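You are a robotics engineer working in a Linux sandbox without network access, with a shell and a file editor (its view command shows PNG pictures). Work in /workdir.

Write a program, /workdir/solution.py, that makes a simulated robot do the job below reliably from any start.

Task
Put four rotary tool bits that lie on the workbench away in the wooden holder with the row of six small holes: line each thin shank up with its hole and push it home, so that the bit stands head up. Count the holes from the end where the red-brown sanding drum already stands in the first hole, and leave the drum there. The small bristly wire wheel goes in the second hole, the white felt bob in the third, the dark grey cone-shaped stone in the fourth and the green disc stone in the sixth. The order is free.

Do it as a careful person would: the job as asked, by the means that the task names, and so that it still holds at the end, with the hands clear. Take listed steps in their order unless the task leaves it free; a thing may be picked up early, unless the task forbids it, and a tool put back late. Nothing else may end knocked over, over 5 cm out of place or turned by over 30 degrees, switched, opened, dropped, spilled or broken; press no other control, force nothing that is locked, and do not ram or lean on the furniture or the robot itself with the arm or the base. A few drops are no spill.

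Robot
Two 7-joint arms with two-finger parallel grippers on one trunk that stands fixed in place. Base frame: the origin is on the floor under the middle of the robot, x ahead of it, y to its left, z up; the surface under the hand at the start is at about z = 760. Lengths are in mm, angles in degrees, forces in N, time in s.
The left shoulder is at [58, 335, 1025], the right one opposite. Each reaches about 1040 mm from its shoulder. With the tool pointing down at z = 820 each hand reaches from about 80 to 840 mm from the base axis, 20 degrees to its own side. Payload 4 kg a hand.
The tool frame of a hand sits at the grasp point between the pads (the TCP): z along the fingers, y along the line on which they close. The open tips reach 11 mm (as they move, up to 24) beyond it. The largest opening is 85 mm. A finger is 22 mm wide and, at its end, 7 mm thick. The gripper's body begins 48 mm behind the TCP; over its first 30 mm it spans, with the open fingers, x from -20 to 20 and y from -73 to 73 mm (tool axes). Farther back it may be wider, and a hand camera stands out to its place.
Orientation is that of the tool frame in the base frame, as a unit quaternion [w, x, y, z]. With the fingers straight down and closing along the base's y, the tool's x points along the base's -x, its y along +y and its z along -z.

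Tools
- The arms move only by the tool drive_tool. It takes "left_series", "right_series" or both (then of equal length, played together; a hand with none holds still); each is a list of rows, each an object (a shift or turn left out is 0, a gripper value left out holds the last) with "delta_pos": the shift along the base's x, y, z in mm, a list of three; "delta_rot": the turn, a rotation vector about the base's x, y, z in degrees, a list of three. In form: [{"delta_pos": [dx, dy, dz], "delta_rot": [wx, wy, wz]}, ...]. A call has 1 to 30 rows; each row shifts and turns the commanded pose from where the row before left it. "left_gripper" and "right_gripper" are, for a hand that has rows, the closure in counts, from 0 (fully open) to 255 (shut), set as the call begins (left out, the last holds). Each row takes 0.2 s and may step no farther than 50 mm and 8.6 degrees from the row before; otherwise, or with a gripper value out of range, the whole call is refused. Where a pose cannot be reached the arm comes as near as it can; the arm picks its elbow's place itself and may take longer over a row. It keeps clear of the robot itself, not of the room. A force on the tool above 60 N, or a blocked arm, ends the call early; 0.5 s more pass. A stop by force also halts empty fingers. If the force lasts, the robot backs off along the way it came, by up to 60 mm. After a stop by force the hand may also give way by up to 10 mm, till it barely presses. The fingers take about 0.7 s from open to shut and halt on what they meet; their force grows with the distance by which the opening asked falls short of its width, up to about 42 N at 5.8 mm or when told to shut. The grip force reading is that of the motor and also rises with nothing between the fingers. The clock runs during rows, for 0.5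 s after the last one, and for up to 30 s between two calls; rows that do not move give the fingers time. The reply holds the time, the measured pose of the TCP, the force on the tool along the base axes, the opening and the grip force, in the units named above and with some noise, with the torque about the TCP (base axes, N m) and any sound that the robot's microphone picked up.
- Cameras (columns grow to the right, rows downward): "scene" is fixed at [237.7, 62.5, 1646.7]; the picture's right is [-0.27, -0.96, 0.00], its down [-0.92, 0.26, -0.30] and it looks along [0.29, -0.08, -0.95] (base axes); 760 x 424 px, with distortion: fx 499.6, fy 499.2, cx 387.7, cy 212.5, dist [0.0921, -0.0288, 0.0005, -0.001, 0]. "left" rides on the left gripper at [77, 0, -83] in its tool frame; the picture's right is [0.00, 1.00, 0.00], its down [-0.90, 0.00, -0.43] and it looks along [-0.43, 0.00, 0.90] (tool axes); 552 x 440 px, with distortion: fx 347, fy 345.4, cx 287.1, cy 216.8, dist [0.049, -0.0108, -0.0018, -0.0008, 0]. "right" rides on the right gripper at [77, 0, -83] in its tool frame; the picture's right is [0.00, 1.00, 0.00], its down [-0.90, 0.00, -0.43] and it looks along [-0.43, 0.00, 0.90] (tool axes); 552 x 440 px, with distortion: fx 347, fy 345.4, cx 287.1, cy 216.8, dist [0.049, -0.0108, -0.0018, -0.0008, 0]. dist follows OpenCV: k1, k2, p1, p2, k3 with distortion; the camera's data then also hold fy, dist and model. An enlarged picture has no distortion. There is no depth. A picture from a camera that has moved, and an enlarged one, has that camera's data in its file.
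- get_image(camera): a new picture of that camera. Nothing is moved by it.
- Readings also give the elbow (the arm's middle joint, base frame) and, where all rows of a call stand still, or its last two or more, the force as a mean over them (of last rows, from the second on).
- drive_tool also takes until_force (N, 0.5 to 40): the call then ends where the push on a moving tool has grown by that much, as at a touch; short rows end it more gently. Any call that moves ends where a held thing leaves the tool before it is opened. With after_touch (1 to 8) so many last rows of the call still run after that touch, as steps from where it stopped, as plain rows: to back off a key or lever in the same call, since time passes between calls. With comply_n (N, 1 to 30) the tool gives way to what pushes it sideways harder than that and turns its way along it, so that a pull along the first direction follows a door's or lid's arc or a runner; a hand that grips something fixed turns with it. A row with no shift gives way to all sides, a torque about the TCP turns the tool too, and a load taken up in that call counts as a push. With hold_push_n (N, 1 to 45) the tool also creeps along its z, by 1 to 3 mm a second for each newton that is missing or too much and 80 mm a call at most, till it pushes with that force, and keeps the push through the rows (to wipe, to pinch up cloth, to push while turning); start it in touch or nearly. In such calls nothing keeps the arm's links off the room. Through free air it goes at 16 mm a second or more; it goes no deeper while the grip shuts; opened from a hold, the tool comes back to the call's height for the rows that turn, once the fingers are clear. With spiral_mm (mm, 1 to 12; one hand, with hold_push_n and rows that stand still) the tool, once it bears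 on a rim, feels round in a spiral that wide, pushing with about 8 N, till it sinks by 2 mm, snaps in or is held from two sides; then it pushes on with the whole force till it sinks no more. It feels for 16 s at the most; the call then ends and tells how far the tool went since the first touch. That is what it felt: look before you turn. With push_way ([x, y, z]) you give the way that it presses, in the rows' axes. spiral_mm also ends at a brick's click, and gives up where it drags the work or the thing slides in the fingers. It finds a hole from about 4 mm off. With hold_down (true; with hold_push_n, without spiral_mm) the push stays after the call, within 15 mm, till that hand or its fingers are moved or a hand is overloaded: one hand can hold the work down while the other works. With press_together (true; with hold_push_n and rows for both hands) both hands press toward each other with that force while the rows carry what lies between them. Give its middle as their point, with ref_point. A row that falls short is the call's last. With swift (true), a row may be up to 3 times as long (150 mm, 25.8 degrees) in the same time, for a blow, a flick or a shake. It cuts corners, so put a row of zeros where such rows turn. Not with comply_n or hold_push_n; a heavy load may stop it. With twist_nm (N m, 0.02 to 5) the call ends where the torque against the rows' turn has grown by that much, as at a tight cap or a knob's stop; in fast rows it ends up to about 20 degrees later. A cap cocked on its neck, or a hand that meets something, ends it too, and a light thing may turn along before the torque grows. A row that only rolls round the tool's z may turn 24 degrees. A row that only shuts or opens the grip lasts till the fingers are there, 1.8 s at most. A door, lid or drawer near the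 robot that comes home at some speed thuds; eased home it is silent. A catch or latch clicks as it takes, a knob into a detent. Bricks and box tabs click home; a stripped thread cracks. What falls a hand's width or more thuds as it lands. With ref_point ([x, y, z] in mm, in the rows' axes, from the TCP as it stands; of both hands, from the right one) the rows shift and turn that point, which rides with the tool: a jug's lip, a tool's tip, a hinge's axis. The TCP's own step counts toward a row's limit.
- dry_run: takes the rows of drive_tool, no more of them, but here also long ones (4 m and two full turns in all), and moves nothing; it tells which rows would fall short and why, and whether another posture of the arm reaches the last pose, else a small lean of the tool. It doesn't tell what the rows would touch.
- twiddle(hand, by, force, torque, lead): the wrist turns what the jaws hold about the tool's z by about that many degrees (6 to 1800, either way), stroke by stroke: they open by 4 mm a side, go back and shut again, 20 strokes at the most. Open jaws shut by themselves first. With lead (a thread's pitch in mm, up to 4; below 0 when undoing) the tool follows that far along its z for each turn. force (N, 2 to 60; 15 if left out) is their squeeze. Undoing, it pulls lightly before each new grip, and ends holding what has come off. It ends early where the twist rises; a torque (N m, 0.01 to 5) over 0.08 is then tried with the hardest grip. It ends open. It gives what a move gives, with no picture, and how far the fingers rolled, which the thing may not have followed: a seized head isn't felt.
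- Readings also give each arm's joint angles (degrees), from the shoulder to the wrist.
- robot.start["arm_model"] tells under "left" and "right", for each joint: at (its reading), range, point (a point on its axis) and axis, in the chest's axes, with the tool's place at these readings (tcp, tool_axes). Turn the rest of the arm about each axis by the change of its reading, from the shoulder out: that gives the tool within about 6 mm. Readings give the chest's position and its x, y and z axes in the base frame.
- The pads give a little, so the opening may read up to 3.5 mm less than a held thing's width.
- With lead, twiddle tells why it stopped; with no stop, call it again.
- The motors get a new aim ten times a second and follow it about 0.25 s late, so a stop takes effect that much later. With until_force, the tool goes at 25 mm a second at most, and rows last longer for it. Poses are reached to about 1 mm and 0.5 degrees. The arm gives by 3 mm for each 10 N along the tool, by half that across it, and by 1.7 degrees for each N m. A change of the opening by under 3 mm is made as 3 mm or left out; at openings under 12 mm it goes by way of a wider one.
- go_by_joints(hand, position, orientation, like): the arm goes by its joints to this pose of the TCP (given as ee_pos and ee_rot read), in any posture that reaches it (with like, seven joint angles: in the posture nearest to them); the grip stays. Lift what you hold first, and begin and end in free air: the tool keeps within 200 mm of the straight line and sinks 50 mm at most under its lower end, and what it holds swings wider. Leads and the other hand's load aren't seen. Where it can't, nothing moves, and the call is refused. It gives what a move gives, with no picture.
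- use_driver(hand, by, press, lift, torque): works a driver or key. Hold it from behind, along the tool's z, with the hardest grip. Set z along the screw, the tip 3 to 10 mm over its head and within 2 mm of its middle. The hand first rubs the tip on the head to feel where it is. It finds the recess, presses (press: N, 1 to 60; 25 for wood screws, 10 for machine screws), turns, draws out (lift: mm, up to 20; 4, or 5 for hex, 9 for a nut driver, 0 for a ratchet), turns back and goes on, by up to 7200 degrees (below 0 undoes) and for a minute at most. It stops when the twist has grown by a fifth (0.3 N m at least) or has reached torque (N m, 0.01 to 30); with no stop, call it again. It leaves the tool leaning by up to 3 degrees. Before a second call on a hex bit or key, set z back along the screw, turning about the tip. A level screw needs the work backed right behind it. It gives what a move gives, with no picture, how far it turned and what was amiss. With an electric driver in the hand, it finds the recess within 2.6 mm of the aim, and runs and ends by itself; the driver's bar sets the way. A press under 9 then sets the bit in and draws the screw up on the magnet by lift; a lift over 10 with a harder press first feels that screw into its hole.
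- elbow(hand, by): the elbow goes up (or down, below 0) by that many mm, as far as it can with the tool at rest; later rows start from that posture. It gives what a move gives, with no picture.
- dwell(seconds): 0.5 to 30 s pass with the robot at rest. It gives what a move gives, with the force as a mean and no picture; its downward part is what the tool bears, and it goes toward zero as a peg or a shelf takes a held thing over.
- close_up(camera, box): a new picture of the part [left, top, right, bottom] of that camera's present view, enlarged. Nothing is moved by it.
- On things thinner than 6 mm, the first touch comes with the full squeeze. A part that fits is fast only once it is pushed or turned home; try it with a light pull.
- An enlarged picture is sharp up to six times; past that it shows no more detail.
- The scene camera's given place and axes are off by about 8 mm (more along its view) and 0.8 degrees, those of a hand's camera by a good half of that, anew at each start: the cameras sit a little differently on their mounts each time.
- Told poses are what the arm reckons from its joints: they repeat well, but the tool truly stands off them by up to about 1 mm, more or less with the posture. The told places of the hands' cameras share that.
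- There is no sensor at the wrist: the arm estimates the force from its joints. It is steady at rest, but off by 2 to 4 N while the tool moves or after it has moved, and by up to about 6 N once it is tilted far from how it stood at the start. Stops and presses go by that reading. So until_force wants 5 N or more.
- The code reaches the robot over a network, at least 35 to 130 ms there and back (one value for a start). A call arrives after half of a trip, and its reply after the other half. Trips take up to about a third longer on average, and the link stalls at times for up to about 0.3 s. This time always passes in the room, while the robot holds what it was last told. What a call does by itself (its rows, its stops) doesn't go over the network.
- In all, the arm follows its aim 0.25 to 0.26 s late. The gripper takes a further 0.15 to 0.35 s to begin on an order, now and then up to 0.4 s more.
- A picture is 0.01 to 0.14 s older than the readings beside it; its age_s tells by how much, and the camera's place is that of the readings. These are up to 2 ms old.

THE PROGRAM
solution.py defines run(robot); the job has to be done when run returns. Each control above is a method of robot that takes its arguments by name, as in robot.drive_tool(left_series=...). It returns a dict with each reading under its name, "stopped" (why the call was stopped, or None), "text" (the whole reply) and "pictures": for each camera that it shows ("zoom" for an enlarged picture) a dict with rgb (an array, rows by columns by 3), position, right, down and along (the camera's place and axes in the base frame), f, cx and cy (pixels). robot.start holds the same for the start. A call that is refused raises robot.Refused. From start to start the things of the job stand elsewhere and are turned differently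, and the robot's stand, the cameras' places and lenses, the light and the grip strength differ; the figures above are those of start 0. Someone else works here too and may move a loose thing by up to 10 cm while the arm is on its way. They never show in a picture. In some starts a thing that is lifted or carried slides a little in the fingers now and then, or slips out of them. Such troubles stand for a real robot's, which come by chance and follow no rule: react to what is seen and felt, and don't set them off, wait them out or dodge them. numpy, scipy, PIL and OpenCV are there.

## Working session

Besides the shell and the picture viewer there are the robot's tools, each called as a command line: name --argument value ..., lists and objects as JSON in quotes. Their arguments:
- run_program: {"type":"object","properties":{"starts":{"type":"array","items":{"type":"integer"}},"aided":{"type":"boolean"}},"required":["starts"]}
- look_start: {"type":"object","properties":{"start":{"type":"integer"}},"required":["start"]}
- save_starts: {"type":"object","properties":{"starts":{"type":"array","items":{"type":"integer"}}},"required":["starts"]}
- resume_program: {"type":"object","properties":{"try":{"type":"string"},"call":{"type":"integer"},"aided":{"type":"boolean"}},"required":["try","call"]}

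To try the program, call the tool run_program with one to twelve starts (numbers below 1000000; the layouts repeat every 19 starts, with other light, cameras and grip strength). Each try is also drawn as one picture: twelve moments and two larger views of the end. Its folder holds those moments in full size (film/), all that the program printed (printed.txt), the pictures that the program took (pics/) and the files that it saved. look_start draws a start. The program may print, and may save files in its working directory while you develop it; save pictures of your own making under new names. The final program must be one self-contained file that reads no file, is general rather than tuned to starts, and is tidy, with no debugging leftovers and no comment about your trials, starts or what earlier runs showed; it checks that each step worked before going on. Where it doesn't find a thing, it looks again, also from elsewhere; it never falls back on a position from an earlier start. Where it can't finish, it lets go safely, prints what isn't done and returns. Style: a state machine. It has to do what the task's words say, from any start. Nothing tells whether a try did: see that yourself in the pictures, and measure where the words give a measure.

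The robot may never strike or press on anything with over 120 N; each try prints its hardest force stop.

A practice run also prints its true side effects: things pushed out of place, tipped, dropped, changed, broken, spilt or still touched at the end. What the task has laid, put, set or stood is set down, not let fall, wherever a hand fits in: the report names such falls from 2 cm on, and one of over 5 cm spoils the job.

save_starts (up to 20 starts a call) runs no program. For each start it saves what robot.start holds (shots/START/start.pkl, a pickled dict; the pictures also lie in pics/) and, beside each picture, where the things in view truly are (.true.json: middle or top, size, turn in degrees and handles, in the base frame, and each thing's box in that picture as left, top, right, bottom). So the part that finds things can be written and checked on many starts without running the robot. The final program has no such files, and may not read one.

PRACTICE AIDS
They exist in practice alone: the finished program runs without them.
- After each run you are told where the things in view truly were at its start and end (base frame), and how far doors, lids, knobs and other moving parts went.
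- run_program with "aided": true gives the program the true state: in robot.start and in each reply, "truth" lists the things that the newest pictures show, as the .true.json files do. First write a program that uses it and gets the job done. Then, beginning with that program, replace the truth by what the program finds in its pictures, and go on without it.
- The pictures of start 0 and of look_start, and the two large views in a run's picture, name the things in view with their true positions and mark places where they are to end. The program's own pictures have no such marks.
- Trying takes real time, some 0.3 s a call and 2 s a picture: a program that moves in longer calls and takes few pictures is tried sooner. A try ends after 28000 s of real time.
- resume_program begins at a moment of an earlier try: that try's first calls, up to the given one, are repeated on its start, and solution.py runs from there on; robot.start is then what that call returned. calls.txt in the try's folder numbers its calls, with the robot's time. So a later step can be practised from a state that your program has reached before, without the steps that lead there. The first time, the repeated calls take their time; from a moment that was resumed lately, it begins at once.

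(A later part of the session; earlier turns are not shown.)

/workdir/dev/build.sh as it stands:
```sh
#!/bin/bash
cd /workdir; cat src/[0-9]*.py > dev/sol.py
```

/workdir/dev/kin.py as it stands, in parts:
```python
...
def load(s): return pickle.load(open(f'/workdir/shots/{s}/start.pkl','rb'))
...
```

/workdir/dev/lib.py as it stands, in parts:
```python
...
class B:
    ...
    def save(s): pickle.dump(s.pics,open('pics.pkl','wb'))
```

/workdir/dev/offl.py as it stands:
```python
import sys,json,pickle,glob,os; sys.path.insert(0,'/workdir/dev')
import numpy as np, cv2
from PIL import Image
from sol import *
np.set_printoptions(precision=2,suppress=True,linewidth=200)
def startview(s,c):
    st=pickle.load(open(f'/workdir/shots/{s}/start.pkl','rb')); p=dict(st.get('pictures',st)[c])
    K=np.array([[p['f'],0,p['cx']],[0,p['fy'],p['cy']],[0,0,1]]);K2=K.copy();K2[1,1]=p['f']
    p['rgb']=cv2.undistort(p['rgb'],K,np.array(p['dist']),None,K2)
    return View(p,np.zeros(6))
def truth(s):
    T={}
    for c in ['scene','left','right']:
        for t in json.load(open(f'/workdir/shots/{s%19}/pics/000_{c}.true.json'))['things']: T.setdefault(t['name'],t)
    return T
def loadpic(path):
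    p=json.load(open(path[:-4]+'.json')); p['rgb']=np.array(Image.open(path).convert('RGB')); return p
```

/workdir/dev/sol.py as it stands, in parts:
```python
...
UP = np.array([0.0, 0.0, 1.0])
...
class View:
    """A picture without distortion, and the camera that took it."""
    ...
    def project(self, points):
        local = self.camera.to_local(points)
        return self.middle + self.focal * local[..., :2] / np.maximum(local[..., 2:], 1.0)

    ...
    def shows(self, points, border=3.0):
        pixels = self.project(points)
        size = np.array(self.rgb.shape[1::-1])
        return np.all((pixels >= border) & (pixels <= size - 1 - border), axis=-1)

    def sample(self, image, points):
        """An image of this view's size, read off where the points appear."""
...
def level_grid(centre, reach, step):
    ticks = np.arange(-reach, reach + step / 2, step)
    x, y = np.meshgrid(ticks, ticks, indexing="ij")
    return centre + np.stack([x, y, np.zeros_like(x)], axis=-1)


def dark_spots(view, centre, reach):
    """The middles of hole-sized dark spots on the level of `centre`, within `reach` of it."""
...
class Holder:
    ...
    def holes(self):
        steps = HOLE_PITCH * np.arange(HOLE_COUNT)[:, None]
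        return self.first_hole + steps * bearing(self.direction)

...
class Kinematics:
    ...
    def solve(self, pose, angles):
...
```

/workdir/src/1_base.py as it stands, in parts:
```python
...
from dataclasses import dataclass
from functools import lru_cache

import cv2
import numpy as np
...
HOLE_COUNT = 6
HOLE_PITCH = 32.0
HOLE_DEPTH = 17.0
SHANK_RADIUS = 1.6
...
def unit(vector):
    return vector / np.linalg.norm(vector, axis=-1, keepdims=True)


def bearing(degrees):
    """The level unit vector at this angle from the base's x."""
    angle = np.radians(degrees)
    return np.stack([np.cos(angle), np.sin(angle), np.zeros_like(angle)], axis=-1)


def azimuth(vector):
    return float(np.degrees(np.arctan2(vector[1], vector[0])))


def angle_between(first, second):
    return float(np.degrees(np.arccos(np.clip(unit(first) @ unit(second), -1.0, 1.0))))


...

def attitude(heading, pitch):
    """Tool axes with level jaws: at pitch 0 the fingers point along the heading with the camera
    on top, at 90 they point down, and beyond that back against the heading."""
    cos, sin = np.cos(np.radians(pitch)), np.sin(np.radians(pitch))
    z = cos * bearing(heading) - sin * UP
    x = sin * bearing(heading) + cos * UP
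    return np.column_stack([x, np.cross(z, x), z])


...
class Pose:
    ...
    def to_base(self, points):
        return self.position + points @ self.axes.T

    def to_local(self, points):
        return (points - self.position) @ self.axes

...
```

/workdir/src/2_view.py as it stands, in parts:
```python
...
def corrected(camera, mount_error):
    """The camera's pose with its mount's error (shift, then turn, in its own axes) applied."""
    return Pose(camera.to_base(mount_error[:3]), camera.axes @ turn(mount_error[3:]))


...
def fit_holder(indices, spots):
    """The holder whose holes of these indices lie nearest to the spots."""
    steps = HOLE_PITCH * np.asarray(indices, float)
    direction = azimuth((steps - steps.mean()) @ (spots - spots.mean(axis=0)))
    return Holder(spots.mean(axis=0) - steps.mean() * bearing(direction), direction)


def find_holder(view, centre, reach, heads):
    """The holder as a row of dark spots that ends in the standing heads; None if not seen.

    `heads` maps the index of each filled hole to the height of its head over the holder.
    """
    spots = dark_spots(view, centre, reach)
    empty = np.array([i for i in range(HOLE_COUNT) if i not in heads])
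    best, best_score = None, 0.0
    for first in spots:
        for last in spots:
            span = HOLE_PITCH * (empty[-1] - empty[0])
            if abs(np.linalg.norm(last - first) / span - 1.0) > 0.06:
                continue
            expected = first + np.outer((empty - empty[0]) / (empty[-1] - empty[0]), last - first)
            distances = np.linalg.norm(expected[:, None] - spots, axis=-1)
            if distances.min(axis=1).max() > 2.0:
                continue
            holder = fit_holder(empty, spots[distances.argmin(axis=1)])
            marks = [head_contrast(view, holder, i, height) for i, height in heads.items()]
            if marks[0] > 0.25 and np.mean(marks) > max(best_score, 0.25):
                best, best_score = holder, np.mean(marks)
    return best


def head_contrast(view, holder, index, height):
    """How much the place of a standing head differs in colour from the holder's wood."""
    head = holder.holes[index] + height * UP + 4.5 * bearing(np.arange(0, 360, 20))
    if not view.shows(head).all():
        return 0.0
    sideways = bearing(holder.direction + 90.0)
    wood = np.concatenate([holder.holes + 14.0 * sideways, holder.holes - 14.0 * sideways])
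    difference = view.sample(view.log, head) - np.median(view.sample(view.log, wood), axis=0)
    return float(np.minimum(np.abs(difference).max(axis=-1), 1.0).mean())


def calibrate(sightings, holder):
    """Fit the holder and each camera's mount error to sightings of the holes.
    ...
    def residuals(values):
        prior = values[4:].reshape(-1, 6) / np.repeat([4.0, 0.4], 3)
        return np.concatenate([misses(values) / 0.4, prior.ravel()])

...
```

```bash
cd /workdir && cat > dev/t2.py <<'E'
from offl import *
ims=[]
for s in (18,21):
    D=pickle.load(open(f'/workdir/runs/011_start{s}/data.pkl','rb'))
    T=truth(s); h=Holder(np.array(T['sanding drum']['centre'])-[0,0,4],-90.)
    for side,p in D['cal']:
        v=View(p,np.zeros(6)); im=p['rgb'].copy()
        sp=dark_spots(v,h.holes[1:].mean(0),90)
        for q in v.project(sp): cv2.circle(im,tuple(int(x) for x in q),14,(0,255,0),1)
        for q in v.project(h.holes): cv2.circle(im,tuple(int(x) for x in q),2,(255,0,0),-1)
        ims.append(cv2.resize(im,(368,295),interpolation=cv2.INTER_AREA))
while len(ims)%4: ims.append(ims[0]*0)
Image.fromarray(np.vstack([np.hstack(ims[i:i+4]) for i in range(0,len(ims),4)])).save('/workdir/my/cal.png')
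E
cd dev && python t2.py
```

```text
(no output)
```

View /workdir/my/cal.png

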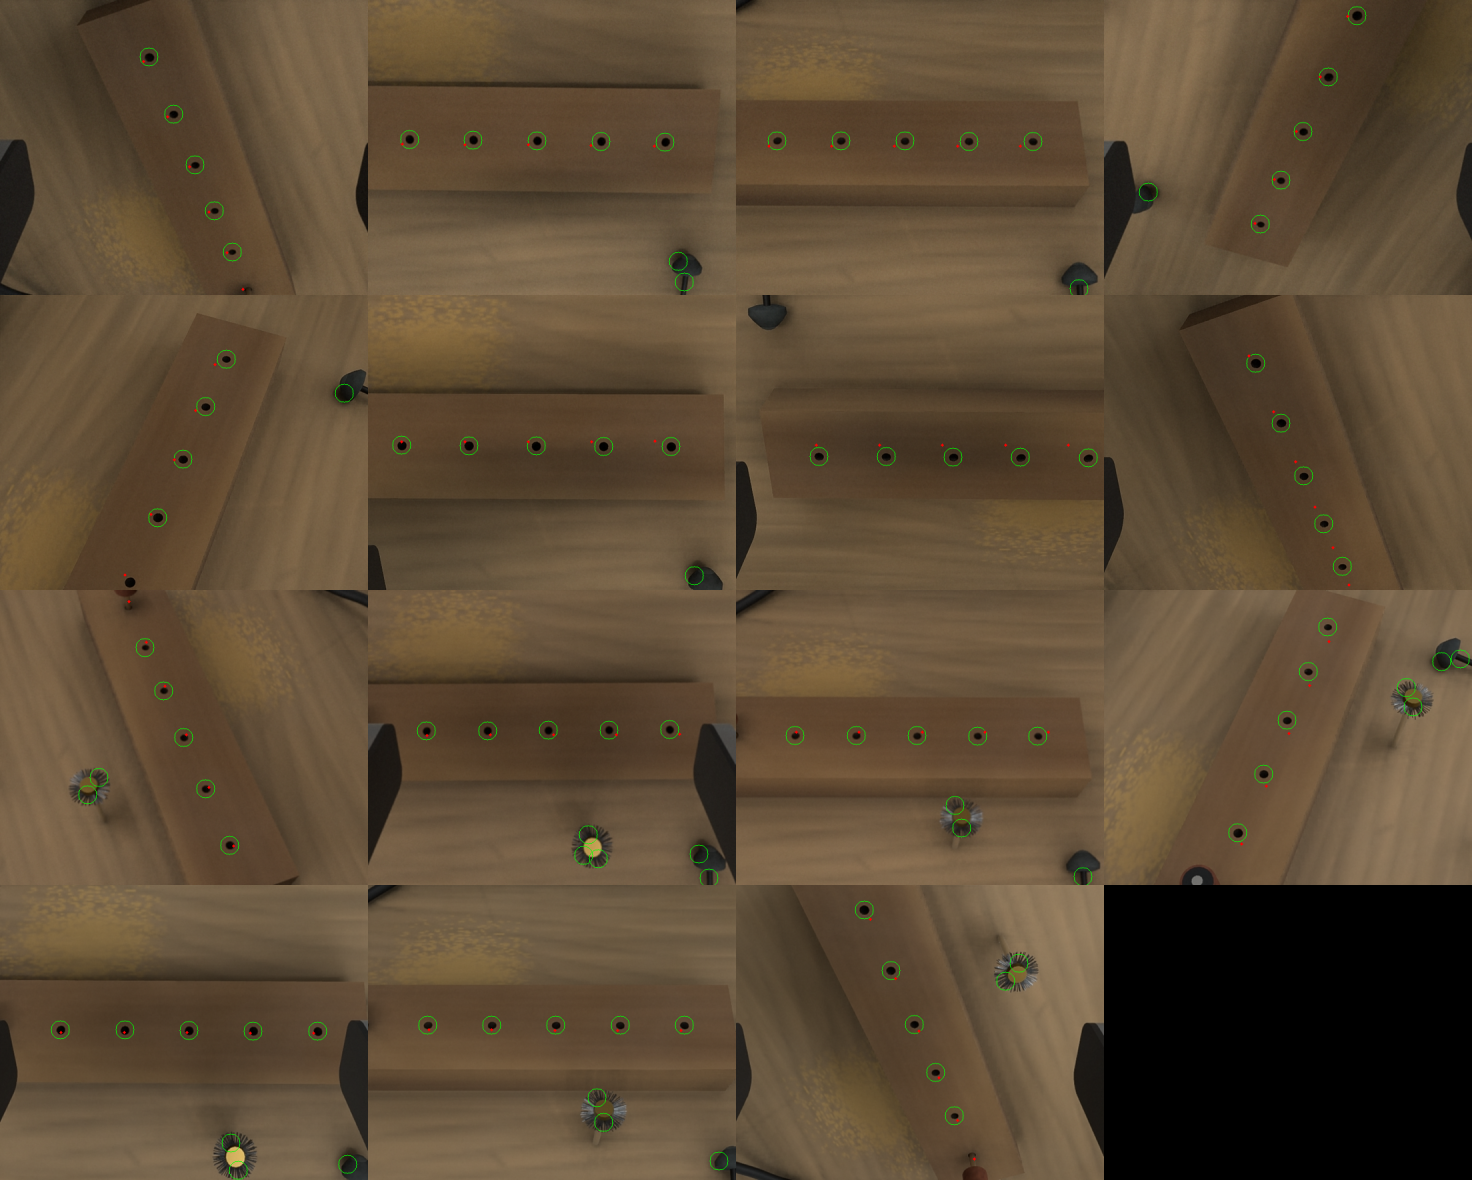

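```bash
cd /workdir && python - <<'E'
p='/workdir/src/2_view.py'; s=open(p).read()
a=s.index("def find_holder("); b=s.index("def head_contrast(")
s=s[:a]+'''def hole_rows(view, centre, reach, empty):
    """Each row of dark spots that is spaced like the holes with these indices."""
    spots = dark_spots(view, centre, reach)
    parts = (np.array(empty) - empty[0]) / (empty[-1] - empty[0])
    for first, last in permutations(spots, 2):
        if abs(np.linalg.norm(last - first) / (HOLE_PITCH * (empty[-1] - empty[0])) - 1.0) < 0.1:
            distances = np.linalg.norm((first + np.outer(parts, last - first))[:, None] - spots, axis=-1)
            if distances.min(axis=1).max() < 2.0:
                yield spots[distances.argmin(axis=1)]


def find_holder(view, centre, reach, heads):
    """The holder as a row of dark spots that ends in the standing heads; None if not seen.

    `heads` maps the index of each filled hole to the height of its head over the holder.
    """
    empty = [index for index in range(HOLE_COUNT) if index not in heads]
    best, best_score = None, 0.25
    for row in hole_rows(view, centre, reach, empty):
        holder = fit_holder(empty, row)
        marks = [head_contrast(view, holder, index, height) for index, height in heads.items()]
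        if marks[0] > 0.25 and np.mean(marks) > best_score:
            best, best_score = holder, np.mean(marks)
    return best


'''+s[b:]
open(p,'w').write(s)
p='/workdir/src/1_base.py'; s=open(p).read()
s=s.replace("from functools import lru_cache\n","from functools import lru_cache\nfrom itertools import permutations\n")
open(p,'w').write(s)
E
bash dev/build.sh; cat > dev/t2.py <<'E'
from offl import *
for s in (1,4,10,13,18,21):
    fn=f'/workdir/runs/011_start{s}/data.pkl'
    D=pickle.load(open(fn,'rb'))
    T=truth(s); h=Holder(np.array(T['sanding drum']['centre'])-[0,0,4],-90.)
    S=[]
    for side,p in D['cal']:
        v=View(p,np.zeros(6))
        for row in hole_rows(v,h.holes[1:].mean(0),90,[1,2,3,4,5]):
            if (row[-1]-row[0])@bearing(h.direction)>0: S+=[(side,v,i+1,v.project(q)) for i,q in enumerate(row)]
    hh,err,miss=calibrate(S,h)
    print(s,len(S),hh.first_hole-h.first_hole,err,miss)
    D['err']=err; D['holder']=(hh.first_hole,hh.direction); pickle.dump(D,open(fn,'wb'))
    if miss>0.8:
        R=[]
        for side,v,i,px in S:
            l=corrected(v.told,err[side]).to_local(hh.holes[i]); R.append(l[:2]-(px-v.middle)/v.focal*l[2])
        print(np.array(R).reshape(-1,10))
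E
cd dev; python t2.py; grep -c go_by ../runs/011_*/calls.txt
```

```text
1 40 [ 0.67 -0.16  0.76] {'left': array([-2.74, -1.89, -4.02,  0.01,  0.01, -0.19]), 'right': array([ 0.23,  3.38, -7.  ,  0.02,  0.  ,  0.05])} 0.469275747316523
4 40 [-0.28 -1.3   0.61] {'left': array([-1.43,  2.37, -0.11, -0.34, -0.23, -0.14]), 'right': array([ 1.13,  4.99, -8.96,  0.5 , -0.14,  0.24])} 0.3359886459082446
10 40 [ 1.03  0.69 -0.17] {'left': array([ 3.19,  1.45,  4.11, -0.01,  0.34,  0.26]), 'right': array([-0.08,  0.86,  3.85, -0.06, -0.19, -0.19])} 0.9454660268293171
[[ 0.48  0.18  0.54  0.25  0.55  0.3   0.56  0.25  0.52  0.16]
 [-0.38 -0.   -0.2   0.08  0.01  0.1   0.19  0.19  0.38  0.25]
 [-0.61  0.27 -0.34  0.29 -0.12  0.29  0.15  0.28  0.36  0.32]
 [-0.26 -0.95 -0.35 -0.76 -0.44 -0.62 -0.5  -0.49 -0.55 -0.4 ]
 [-0.26  0.03 -0.35 -0.07 -0.46 -0.11 -0.54 -0.16 -0.66 -0.16]
 [ 0.42 -0.1   0.52 -0.2   0.52 -0.33  0.5  -0.43  0.34 -0.56]
 [ 0.56 -0.05  0.65  0.01  0.66  0.03  0.56  0.04  0.41  0.1 ]
 [-0.75  0.36 -0.62  0.41 -0.55  0.43 -0.48  0.41 -0.46  0.36]]
13 45 [-1.06  1.61  6.3 ] {'left': array([ 2.64,  0.45, -2.65,  0.14, -1.16,  0.2 ]), 'right': array([10.89,  0.99, -2.36, -0.35, -2.47,  1.2 ])} 19.455135013406682
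[[ -4.4  -10.69  -4.26  -9.73  -4.04  -8.61  -3.77  -7.32  -3.39  -5.81]
 [  3.69  11.12   5.42  12.67   6.01  14.67   6.72  16.93   7.52  19.46]
 [ -2.26   0.79  -1.33   0.85   0.05   0.88   1.82   0.96   3.96   1.03]
 [ -4.2   -4.92  -3.17  -5.55  -1.7   -6.16   0.21  -6.78   2.53  -7.42]
 [ -1.33  -3.76  -1.32  -2.2   -1.18  -0.99  -0.93  -0.04  -0.57   0.63]
 [  0.71  -1.46   1.02  -1.09   1.38  -0.83   1.75  -0.64   2.18  -0.51]
 [ -0.73  -1.22  -1.36  -0.77  -1.79  -0.34  -2.04   0.12  -2.2    0.57]
 [ -1.08  -0.23  -1.73  -0.09  -2.19   0.06  -2.45   0.21  -2.58   0.37]
 [  1.64   0.59   1.92   0.82   2.2    1.12   2.5    1.46   2.87   1.87]]
18 35 [-0.17 -0.27  0.97] {'left': array([-4.  , -0.6 , 13.5 ,  0.5 , -0.13, -0.37]), 'right': array([-2.22,  0.69,  1.64, -0.18, -0.42, -0.69])} 0.683529786390338
21 35 [ 0.2  -1.59 -1.28] {'left': array([ 1.87,  0.05,  6.28, -0.6 , -0.18, -0.  ]), 'right': array([ 0.08,  1.34, -6.37,  0.05,  0.88, -0.32])} 1.6419473533623687
[[-1.36  0.82 -1.32  0.84 -1.29  0.91 -1.2   0.99 -1.15  1.12]
 [-0.23 -0.48  0.05 -0.35  0.3  -0.26  0.52 -0.14  0.61  0.  ]
 [ 0.68 -1.1   0.89 -0.88  1.05 -0.69  1.19 -0.47  1.26 -0.3 ]
 [ 0.19  1.64  0.2   1.59  0.18  1.54  0.2   1.44  0.21  1.34]
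 [-0.55 -0.16 -0.44 -0.24 -0.31 -0.35 -0.26 -0.45 -0.17 -0.56]
 [-0.53 -1.11 -0.25 -1.17  0.02 -1.24  0.28 -1.33  0.54 -1.38]
 [ 0.37  0.12  0.28  0.13  0.15  0.12  0.02  0.06 -0.12  0.  ]]
../runs/011_start1/calls.txt:1
../runs/011_start10/calls.txt:1
../runs/011_start13/calls.txt:1
../runs/011_start18/calls.txt:1
../runs/011_start21/calls.txt:1
../runs/011_start4/calls.txt:1
```

```bash
cd /workdir/dev && python - <<'E'
s=open('t2.py').read()
s=s.replace('''        for row in hole_rows(v,h.holes[1:].mean(0),90,[1,2,3,4,5]):
            if (row[-1]-row[0])@bearing(h.direction)>0: S+=''','''        rows=sorted(hole_rows(v,h.holes[1:].mean(0),90,[1,2,3,4,5]),key=lambda r:np.linalg.norm(r-h.holes[1:]))
        for row in rows[:1]:
            S+=''').replace("if miss>0.8","if 0")
open('t2.py','w').write(s)
E
sed -i 's|/ np.repeat(\[4.0, 0.4\], 3)|/ [3.0, 3.0, 7.0, 0.4, 0.4, 0.4]|' ../src/2_view.py; bash build.sh; python t2.py; cat > t3.py <<'E'
from offl import *
rows=[]
for s in (1,4,10,13,18,21):
    D=pickle.load(open(f'/workdir/runs/011_start{s}/data.pkl','rb'))
    ims=[]
    for side,n,vs,t in D['close']:
        for p in vs:
            im=p['rgb']; h,w=im.shape[:2]; im=im[h//2-170:h//2+170,w//2-170:w//2+170]
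            ims.append(cv2.resize(im,(190,190),interpolation=cv2.INTER_AREA))
    while len(ims)<10: ims.append(ims[0]*0)
    rows.append(np.hstack(ims))
Image.fromarray(np.vstack(rows)).save('/workdir/my/close.png')
E
python t3.py
```

```text
1 40 [ 0.64 -0.16  0.83] {'left': array([-2.56, -1.83, -4.15,  0.03, -0.03, -0.19]), 'right': array([ 0.17,  3.28, -7.14, -0.01,  0.01,  0.05])} 0.4710117958752882
4 40 [-0.29 -1.3   0.67] {'left': array([-1.34,  2.3 , -0.21, -0.35, -0.26, -0.14]), 'right': array([ 1.02,  4.83, -9.11,  0.47, -0.11,  0.25])} 0.37367843316941673
10 40 [ 1.04  0.69 -0.21] {'left': array([ 3.03,  1.41,  4.18, -0.02,  0.38,  0.27]), 'right': array([-0.07,  0.82,  3.92, -0.07, -0.19, -0.19])} 0.9476987512088648
13 40 [0.99 0.39 0.12] {'left': array([-2.36, -0.51,  6.08,  0.21, -0.11,  0.15]), 'right': array([ 0.78, -0.65, -8.23,  0.14,  0.27,  0.23])} 0.6544453814677595
18 35 [-0.12 -0.28  0.88] {'left': array([-3.81, -0.74, 13.77,  0.47, -0.18, -0.36]), 'right': array([-2.03,  0.62,  1.79, -0.19, -0.47, -0.69])} 0.6660004641767756
21 35 [ 0.2  -1.59 -1.3 ] {'left': array([ 1.76,  0.05,  6.33, -0.6 , -0.16, -0.  ]), 'right': array([ 0.07,  1.24, -6.4 ,  0.03,  0.88, -0.32])} 1.6476933921722638
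```

View /workdir/my/close.png

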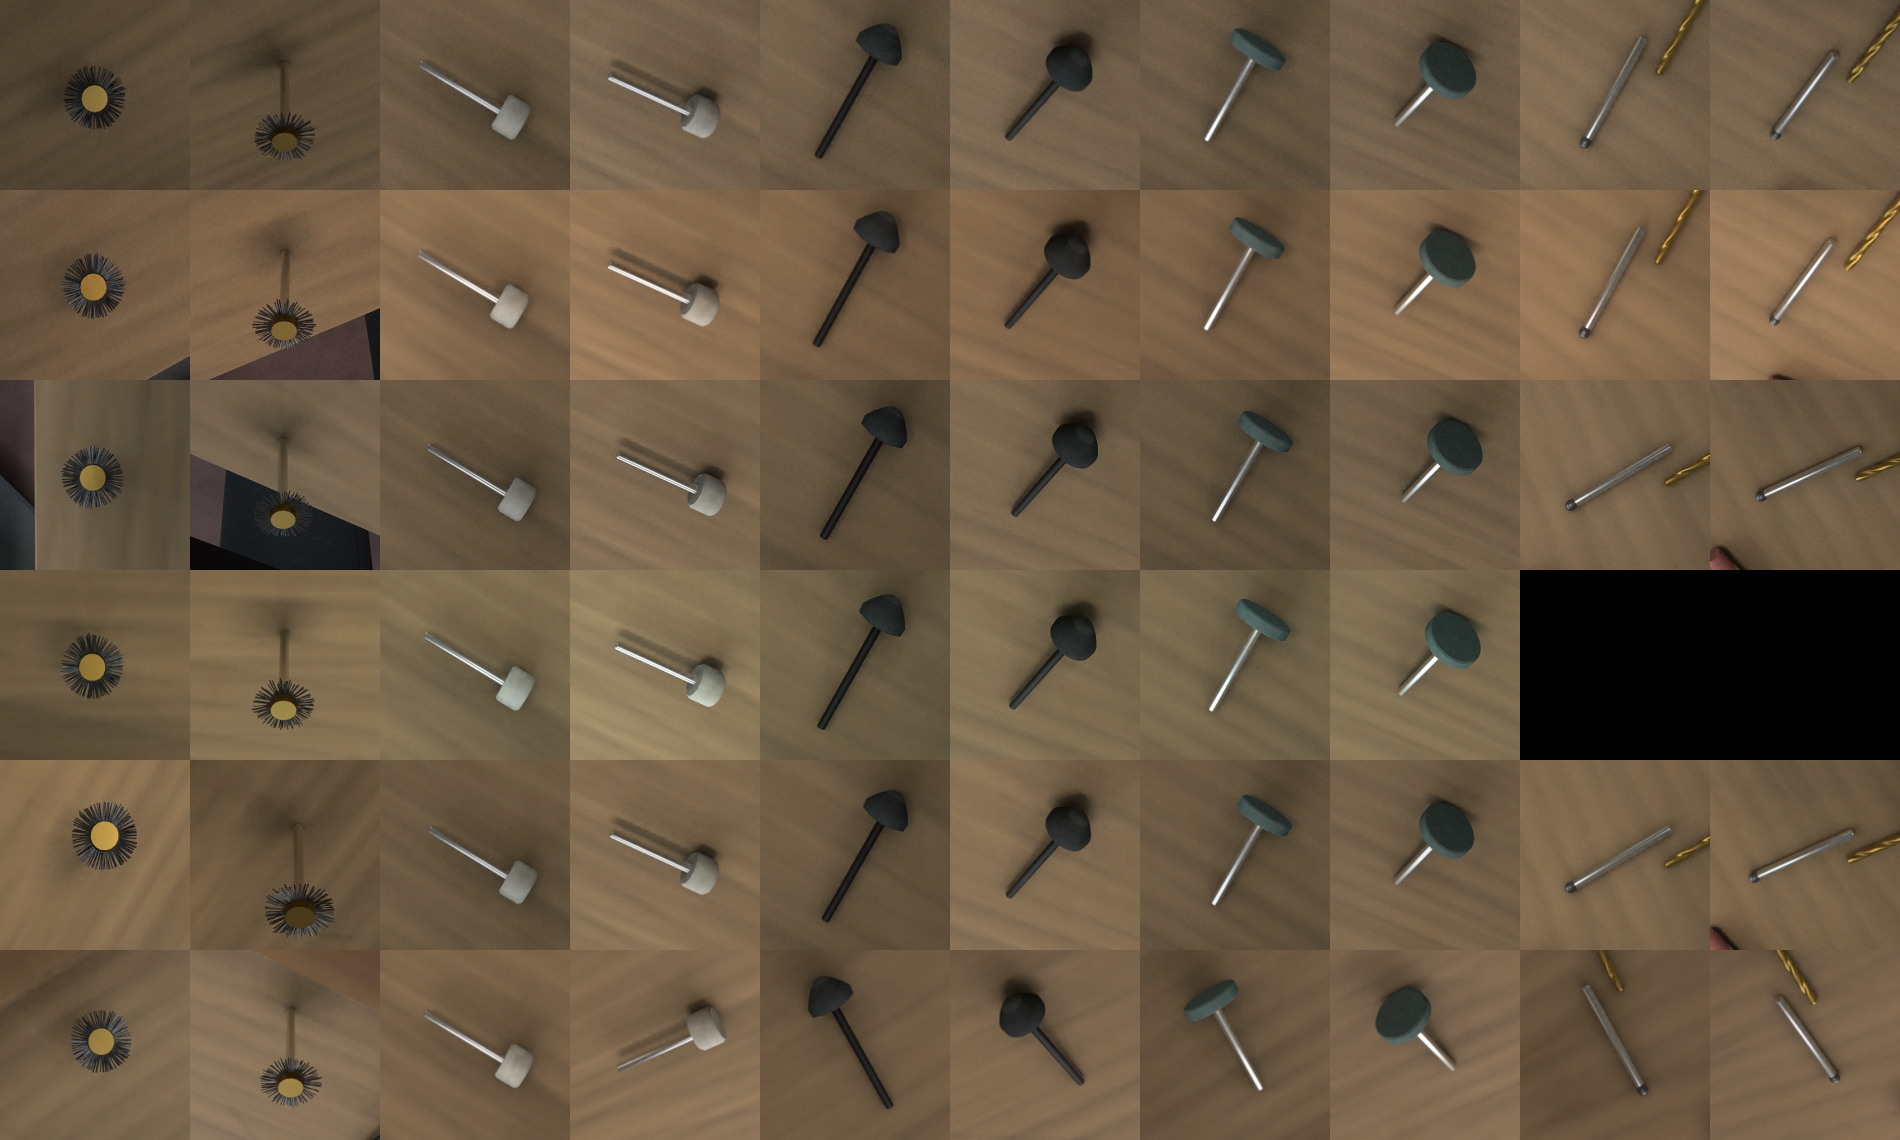

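```bash
cd /workdir/dev && cat > t4.py <<'E'
from offl import *
ims=[]
for s in (1,4,10,13,18,21):
    D=pickle.load(open(f'/workdir/runs/011_start{s}/data.pkl','rb'))
    out=[]
    for side,n,vs,t in D['close'][:4]:
        for p in vs:
            v=View(p,D['err'][side]); L=v.log
            F=np.stack([L.mean(-1),L[...,0]-L[...,2],L[...,1]-L[...,0]],-1)
            w=np.median(F.reshape(-1,3),0); F=F-w
            fg=(np.abs(F[...,1])>0.22).astype(np.uint8)
            m=cv2.morphologyEx(cv2.morphologyEx(fg,cv2.MORPH_CLOSE,np.ones((5,5))),cv2.MORPH_OPEN,cv2.getStructuringElement(cv2.MORPH_ELLIPSE,(21,21)))
            lab,k=ndimage.label(m); 
            if not k: continue
            cs=np.array(ndimage.center_of_mass(m,lab,range(1,k+1))); j=np.linalg.norm(cs-[220,276],axis=1).argmin()+1
            px=F[(lab==j)&(F[...,1]<-0.22)]; hub=F[(lab==j)&(F[...,1]>0.15)]
            out.append(f"{n[:4]} {np.median(px,0)}"+(f" hub {len(hub)} {np.median(hub,0)}" if len(hub)>50 else ''))
    print(s,'wood',w,np.exp(w[0])-8); print('  '+'\n  '.join(' | '.join(out[i:i+2]) for i in range(0,len(out),2)))
D=pickle.load(open(f'/workdir/runs/011_start4/data.pkl','rb'))
for side,n,vs,t in D['close'][1:4]:
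    v=View(vs[0],D['err'][side]); c=np.array(t['centre'])+[0,0,2]; print(n,t['centre'],t['size'])
    tip=np.array([0,1,0.]) if n.startswith('felt') else np.array([-1,0,0.]); ac=np.cross(UP,tip)
    a=np.arange(-30,30,0.05); b=np.arange(-12,12,0.05)
    im=v.sample(v.rgb,c+a[None,:,None]*tip+b[:,None,None]*ac).astype(np.uint8).copy()
    for k in range(0,1200,100): im[:20,k]=255; im[-20:,k]=255
    for k in range(0,1200,20): im[:8,k]=255
    ims.append(im)
Image.fromarray(np.vstack(ims)).resize((900,1080)).save('/workdir/my/shape.png')
E
python t4.py
```

```text
1 wood [ 4.59  0.4  -0.16] 90.724754
  wire [-0.64 -0.38  0.15] hub 1943 [ 0.34  0.36 -0.01] | wire [-0.56 -0.33  0.13] hub 1698 [-0.25  0.36 -0.02]
  felt [ 0.35 -0.35  0.15] | felt [ 0.17 -0.3   0.14]
  cone [-0.73 -0.45  0.21] | cone [-0.85 -0.43  0.2 ]
  disc [-0.17 -0.54  0.33] | disc [-0.7  -0.49  0.32]
4 wood [ 4.74  0.5  -0.22] 106.05387
  wire [-0.44 -0.39  0.15] hub 1940 [ 0.14  0.45 -0.06] | wire [-1.16 -0.44  0.16] hub 1709 [-0.1   0.31  0.  ]
  felt [ 0.32 -0.35  0.16] | felt [ 0.15 -0.31  0.14]
  cone [-0.72 -0.44  0.21] | cone [-0.85 -0.43  0.2 ]
  disc [-0.17 -0.55  0.33] | disc [-0.75 -0.53  0.33]
10 wood [ 4.58  0.41 -0.16] 89.98207
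  wire [-0.44 -0.38  0.15] hub 1851 [ 0.23  0.44 -0.05] | wire [-1.1  -0.47  0.19] hub 1582 [0.06 0.31 0.01]
  felt [ 0.33 -0.36  0.16] | felt [ 0.12 -0.31  0.14]
  cone [-0.76 -0.46  0.21] | cone [-0.92 -0.43  0.2 ]
  disc [-0.2  -0.55  0.33] | disc [-0.72 -0.53  0.33]
13 wood [ 4.72  0.41 -0.13] 104.09845
  wire [-0.55 -0.38  0.15] hub 1955 [ 0.16  0.46 -0.05] | wire [-1.07 -0.27  0.11] hub 1628 [0.07 0.26 0.03]
  felt [ 0.36 -0.37  0.16] | felt [ 0.13 -0.31  0.14]
  cone [-0.74 -0.47  0.22] | cone [-0.89 -0.44  0.21]
  disc [-0.19 -0.56  0.34] | disc [-0.7  -0.56  0.34]
18 wood [ 4.6   0.43 -0.17] 91.05134
  wire [-0.65 -0.39  0.15] hub 2226 [ 0.2   0.4  -0.02] | wire [-0.26 -0.36  0.14] hub 2248 [-0.45  0.41 -0.03]
  felt [ 0.31 -0.36  0.16] | felt [ 0.17 -0.31  0.15]
  cone [-0.75 -0.46  0.21] | cone [-0.89 -0.43  0.2 ]
  disc [-0.19 -0.55  0.33] | disc [-0.75 -0.53  0.33]
21 wood [ 4.7   0.43 -0.19] 101.40482
  wire [-0.38 -0.39  0.15] hub 1829 [ 0.18  0.36 -0.02] | wire [-0.77 -0.29  0.12] hub 1665 [0.06 0.34 0.  ]
  felt [ 0.37 -0.35  0.15] | felt [ 0.21 -0.3   0.14]
  cone [-0.78 -0.45  0.21] | cone [-0.91 -0.42  0.2 ]
  disc [-0.2  -0.53  0.32] | disc [-0.71 -0.45  0.29]
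felt polishing bob [470.0, 20.0, 766.0] [13.0, 13.0, 40.0]
cone grinding stone [505.0, -100.0, 765.0] [16.0, 16.0, 51.0]
disc grinding stone [548.0, -220.0, 766.0] [20.0, 19.0, 38.0]
```

View /workdir/my/shape.png

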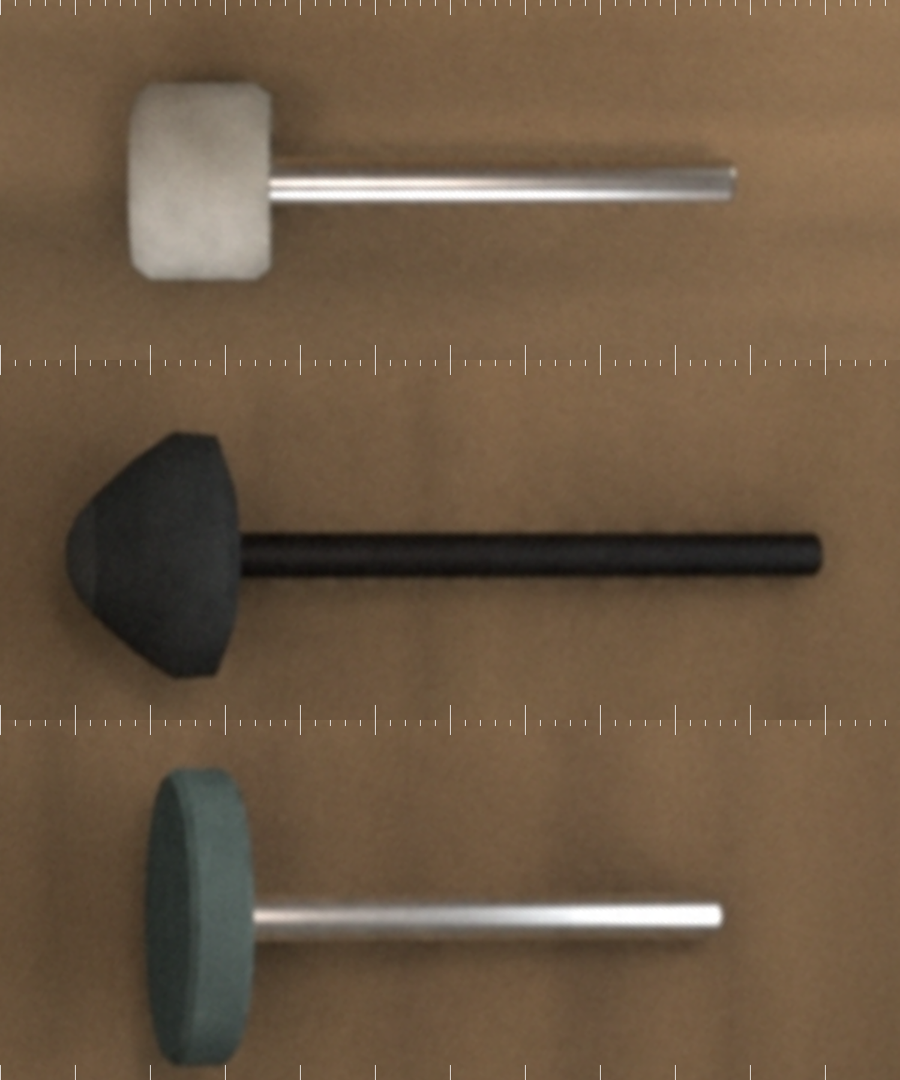

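```bash
cd /workdir && cat > src/3_bits.py <<'E'


# ---------------------------------------------------------------------------- the bits

@dataclass(frozen=True)
class Kind:
    name: str
    hole: int
    reach: float      # from the shank's tip to the widest part of the head
    profile: tuple    # the head's outline as (height over its widest part, radius)
    slope: float      # of the axis when the bit lies on its side
    colour: tuple     # the head's brightness and greenness against the wood, and its share of brass

    @property
    def radius(self):
        return max(radius for _, radius in self.profile)

    @property
    def seated_height(self):
        """Of the head over the holder."""
        return self.reach - HOLE_DEPTH


DRUM = Kind("sanding drum", 0, 36.0, ((-7.0, 6.5), (7.0, 6.5)), 0.0, ())
KINDS = (
    Kind("wire wheel", 1, 36.5, ((-2.5, 4.0), (-1.0, 9.5), (1.0, 9.5), (2.5, 4.0)), 12.0, (-0.6, 0.0, 0.17)),
    Kind("felt bob", 2, 35.5, ((-4.5, 6.5), (4.5, 6.5)), 0.0, (0.25, 0.0, 0.0)),
    Kind("cone stone", 3, 42.0, ((-1.5, 8.0), (1.5, 8.0), (8.5, 3.5)), 9.0, (-0.8, 0.0, 0.0)),
    Kind("disc stone", 5, 36.0, ((-2.0, 9.75), (2.0, 9.75)), 14.0, (-0.45, 0.08, 0.0)),
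)


@dataclass
class Bit:
    kind: Kind
    head: np.ndarray
    axis: np.ndarray    # from the tip to the head

    @property
    def tip(self):
        return self.head - self.kind.reach * self.axis

    @property
    def pose(self):
        return Pose(self.head, axes_about(self.axis))

    def outline(self, profile):
        """Points on the rings of a profile about the bit's axis."""
        ring = bearing(np.arange(0.0, 360.0, 15.0))
        return self.pose.to_base(np.concatenate([radius * ring + height * UP for height, radius in profile]))

    def seen_from(self, pose):
        return Bit(self.kind, pose.to_local(self.head), self.axis @ pose.axes)

    def carried_by(self, pose):
        return Bit(self.kind, pose.to_base(self.head), pose.axes @ self.axis)


def seated(kind, holder):
    return Bit(kind, holder.holes[kind.hole] + kind.seated_height * UP, UP)


class Colours:
    """A picture's colours, measured against those of the wood in it."""

    def __init__(self, view):
        self.view = view
        red, green, blue = np.moveaxis(view.log, -1, 0)
        tints = np.stack([(red + green + blue) / 3, red - blue, green - 0.54 * red - 0.46 * blue], axis=-1)
        wooden = np.abs(tints[..., 1] - np.percentile(tints[..., 1], 70)) < 0.1
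        self.tints = tints - np.median(tints[wooden], axis=0)
        self.grey = np.clip((-self.tints[..., 1] - 0.13) / 0.12, 0.0, 1.0)
        self.brass = np.clip((self.tints[..., 1] - 0.15) / 0.1, 0.0, 1.0)

    def unlike_wood(self, scale):
        """Grey things, with the gaps between bristles and the brass among them filled in."""
        bristled = cv2.morphologyEx(self.grey, cv2.MORPH_CLOSE, round_mask(0.5 * scale))
        hub = np.minimum(self.brass, cv2.dilate(self.grey, round_mask(4.5 * scale)))
        return cv2.morphologyEx(np.maximum(bristled, hub), cv2.MORPH_CLOSE, round_mask(0.5 * scale))

    def blobs(self, centre, reach):
        """Where grey things of a head's size appear on the level of `centre`, the plainest first."""
        grid = level_grid(centre, reach, 2.0)
        shown = self.view.shows(grid)
        grey = self.view.sample(self.unlike_wood(self.view.scale(centre)), grid) * shown
        around = round_mask(11.0) - np.pad(round_mask(8.0), 3)
        contrast = (cv2.filter2D(grey, -1, round_mask(3.0) / round_mask(3.0).sum())
                    - cv2.filter2D(grey, -1, around / around.sum()))
        peaks = (contrast == ndimage.maximum_filter(contrast, 11)) & (contrast > 0.35) & shown
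        return grid[peaks][np.argsort(-contrast[peaks])]

    def kind_at(self, place):
        """The kind whose head has the colour of the grey thing here, or None."""
        pixel, scale = self.view.project(place), self.view.scale(place)
        rows, columns = np.indices(self.grey.shape)
        near = np.hypot(columns - pixel[0], rows - pixel[1]) < 8.0 * scale
        grey = near & (self.grey > 0.5)
        if grey.sum() < 0.15 * near.sum():
            return None
        brightness, _, greenness = np.median(self.tints[grey], axis=0)
        colour = np.array([brightness, greenness, min(self.brass[near].mean(), 0.17)])
        misfits = [np.linalg.norm((colour - kind.colour) / [0.3, 0.025, 0.06]) for kind in KINDS]
        return KINDS[np.argmin(misfits)] if min(misfits) < 2.5 else None


def round_mask(radius):
    ticks = np.arange(-round(radius), round(radius) + 1)
    return (np.hypot(*np.meshgrid(ticks, ticks)) <= radius + 0.3).astype(np.uint8)


class Matcher:
    """Lays the outline of a bit over a picture, within `slack` mm of a place."""

    DETAIL = 2.0    # pixels to the mm
    BORDER = 6

    def __init__(self, colours, place, slack):
        self.view, self.place = colours.view, place
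        self.zoom = self.DETAIL / self.view.scale(place)
        self.slack = int(self.DETAIL * slack)
        self.half = self.slack + int(self.DETAIL * 70.0)
        corner = self.half - self.zoom * self.view.project(place)
        grey = cv2.GaussianBlur(colours.unlike_wood(self.view.scale(place)), (0, 0), 0.4 / self.zoom)
        self.grey = cv2.warpAffine(grey, np.column_stack([self.zoom * np.eye(2), corner]), (2 * self.half + 1,) * 2)

    def match(self, kind, axis):
        """How well the best placing explains the picture, how sharply its head stands out
        (up to 1), and the ray to that head."""
        bit, middle = Bit(kind, self.place, axis), self.view.project(self.place)
        parts = [self.zoom * (self.view.project(bit.outline(profile)) - middle)
                 for profile in (kind.profile, ((0.0, SHANK_RADIUS), (-kind.reach, SHANK_RADIUS)))]
        low = np.floor(np.vstack(parts).min(axis=0)).astype(int) - self.BORDER
        high = np.ceil(np.vstack(parts).max(axis=0)).astype(int) + self.BORDER
        head, shank = (filled(part - low, high - low) for part in parts)
        whole = np.maximum(head, shank)
        border = cv2.dilate(whole, round_mask(self.BORDER - 1)) - whole
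        first, last = self.half + low - self.slack, self.half + high + self.slack
        window = self.grey[first[1]:last[1], first[0]:last[0]]
        _, best, _, (x, y) = cv2.minMaxLoc(cv2.matchTemplate(window, 2 * whole - border, cv2.TM_CCORR))
        covered = window[y:y + head.shape[0], x:x + head.shape[1]]
        sharpness = np.average(covered, weights=head) - np.average(covered, weights=border)
        ray = self.view.ray(middle + (np.array([x, y]) - self.slack) / self.zoom)
        return best - 0.7 * head.sum() - 0.3 * whole.sum(), sharpness, ray


def filled(points, size):
    canvas = np.zeros(size[::-1], np.uint8)
    cv2.fillConvexPoly(canvas, cv2.convexHull(np.round(16 * points).astype(np.int32)), 255, cv2.LINE_AA, 4)
    return canvas.astype(np.float32) / 255


def crossing(views, rays, guess):
    """The point nearest to the rays; along a lone ray, the one nearest to the guess."""
    matrix, vector = 1e-4 * np.eye(3), 1e-4 * guess
    for view, ray in zip(views, rays):
        across = np.eye(3) - np.outer(ray, ray)
        matrix, vector = matrix + across, vector + across @ view.camera.position
    return np.linalg.solve(matrix, vector)


def fit_bit(kind, pictures, guess, slack):
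    """The bit that best explains these pictures' colours, and how sharply its head stands out."""
    count = 250
    heights = np.linspace(-1.0, 1.0, count)[:, None]
    axes = np.sqrt(1 - heights ** 2) * bearing(137.508 * np.arange(count)) + heights * UP
    head = guess
    for spread in (8.0, 4.0, 2.0, 1.0):
        matchers = [Matcher(colours, head, slack) for colours in pictures]
        trials = [[matcher.match(kind, axis) for matcher in matchers] for axis in axes]
        best = np.argmax([sum(score for score, _, _ in trial) for trial in trials])
        axis, (_, sharpness, rays) = axes[best], zip(*trials[best])
        head, slack = crossing([colours.view for colours in pictures], rays, head), 4.0
        axes = unit(level_grid(UP, np.radians(1.5 * spread), np.radians(spread / 2)).reshape(-1, 3)) @ axes_about(axis).T
    return Bit(kind, head, axis), min(sharpness)
E
python - <<'E'
p='/workdir/src/1_base.py'; s=open(p).read()
s=s.replace('''def attitude(''','''def axes_about(z):
    """Some set of axes with this z."""
    x = unit(np.cross(np.eye(3)[np.argmin(np.abs(z))], z))
    return np.column_stack([x, np.cross(z, x), z])


def attitude(''')
open(p,'w').write(s)
E
cd dev; bash build.sh; cat > t5.py <<'E'
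from offl import *
import time
for s in (1,4,10,13,18,21):
    D=pickle.load(open(f'/workdir/runs/011_start{s}/data.pkl','rb'))
    for k,(side,n,vs,t) in zip(KINDS,D['close'][:4]):
        C=[Colours(View(p,D['err'][side])) for p in vs]; c=np.array(t['centre'])
        t0=time.time(); g=c.copy(); g[2]=778
        b,q=fit_bit(k,C,g,25)
        print(s,k.name,'head',b.head-[c[0],c[1],760],'az %.1f el %.1f q %.2f'%(azimuth(b.axis),90-angle_between(b.axis,UP),q),[getattr(x.kind_at(b.head),'name',None) for x in C],'%.1fs'%(time.time()-t0))
E
python t5.py
```

```text
1 wire wheel head [ 1.11  1.02 38.78] az 98.3 el 64.3 q 0.63 ['wire wheel', 'wire wheel'] 1.1s
1 felt bob head [  0.55 -15.34   7.13] az -89.5 el 1.2 q 0.82 ['felt bob', 'felt bob'] 1.0s
1 cone stone head [17.75  0.09  9.63] az -0.9 el 5.0 q 0.84 ['cone stone', 'cone stone'] 1.1s
1 disc stone head [17.74  0.15 10.55] az 0.1 el 12.0 q 0.92 ['disc stone', 'disc stone'] 1.1s
4 wire wheel head [-1.96 -4.08 57.87] az 119.8 el -49.3 q 0.28 ['wire wheel', None] 1.1s
4 felt bob head [ -0.14 -16.37   7.2 ] az -88.5 el 1.2 q 0.84 ['felt bob', 'felt bob'] 1.0s
4 cone stone head [16.21 -0.97  8.9 ] az -0.9 el 4.0 q 0.83 ['cone stone', 'cone stone'] 1.0s
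4 disc stone head [16.72 -0.8  10.46] az 0.1 el 12.0 q 0.92 ['disc stone', 'disc stone'] 1.0s
10 wire wheel head [-0.44 -0.39 42.65] az -95.2 el -69.9 q 0.20 ['wire wheel', 'wire wheel'] 1.0s
10 felt bob head [  0.95 -14.65   5.62] az -88.5 el 2.2 q 0.83 ['felt bob', 'felt bob'] 1.0s
10 cone stone head [17.42  0.19  6.7 ] az -0.9 el 6.0 q 0.83 ['cone stone', 'cone stone'] 1.0s
10 disc stone head [17.43 -0.14  7.5 ] az 0.1 el 12.0 q 0.92 ['disc stone', 'disc stone'] 1.0s
13 wire wheel head [ 0.25  0.84 39.96] az 175.4 el 64.9 q 0.59 ['wire wheel', 'wire wheel'] 1.0s
13 felt bob head [  0.96 -15.29   6.65] az -88.5 el 2.2 q 0.85 ['felt bob', 'felt bob'] 0.9s
13 cone stone head [17.47  0.63  8.17] az 0.1 el 8.0 q 0.85 ['cone stone', 'cone stone'] 1.0s
13 disc stone head [17.73  0.34  9.87] az 0.1 el 13.0 q 0.91 ['disc stone', 'disc stone'] 1.0s
18 wire wheel head [-0.11  0.83 39.61] az 70.8 el 71.5 q 0.76 ['wire wheel', 'wire wheel'] 1.0s
18 felt bob head [  0.35 -16.24   8.24] az -88.5 el 2.2 q 0.84 ['felt bob', 'felt bob'] 1.0s
18 cone stone head [17.08 -0.34  9.85] az 0.1 el 8.0 q 0.83 ['cone stone', 'cone stone'] 1.0s
18 disc stone head [17.1  -0.59 10.68] az 0.1 el 12.0 q 0.93 ['disc stone', 'disc stone'] 0.9s
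21 wire wheel head [-1.   -2.18 35.98] az -165.8 el 51.2 q 0.52 ['wire wheel', 'wire wheel'] 1.0s
21 felt bob head [ -0.71 -16.82   7.2 ] az -89.5 el -0.8 q 0.74 ['felt bob', 'felt bob'] 1.0s
21 cone stone head [14.36 -0.31  6.8 ] az 1.1 el 5.0 q 0.79 ['cone stone', 'cone stone'] 1.0s
21 disc stone head [14.8  -0.31  8.2 ] az 1.2 el 12.0 q 0.91 ['disc stone', 'disc stone'] 1.0s
```

```bash
cd /workdir/dev && cat > t6.py <<'E'
from offl import *
cols=[]
for s in (1,4,10,13,18,21):
    D=pickle.load(open(f'/workdir/runs/011_start{s}/data.pkl','rb'))
    side,n,vs,t=D['close'][0]; col=[]
    for p in vs:
        C=Colours(View(p,D['err'][side])); c=np.array(t['centre'])+[0,0,17.5]; x,y=C.view.project(c).astype(int)
        b=Bit(KINDS[0],c,UP)
        g=(np.stack([C.unlike_wood(C.view.scale(c))]*3,-1)*255).astype(np.uint8)
        cv2.polylines(g,[cv2.convexHull(C.view.project(b.outline(b.kind.profile)).astype(np.int32))],True,(255,0,0))
        for im in (p['rgb'],g): col.append(cv2.resize(np.pad(im,((100,100),(100,100),(0,0)))[y:y+200,x:x+200],(200,200)))
    cols.append(np.vstack(col))
Image.fromarray(np.hstack(cols)).save('/workdir/my/w.png')
E
python t6.py
```

```text
(no output)
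```

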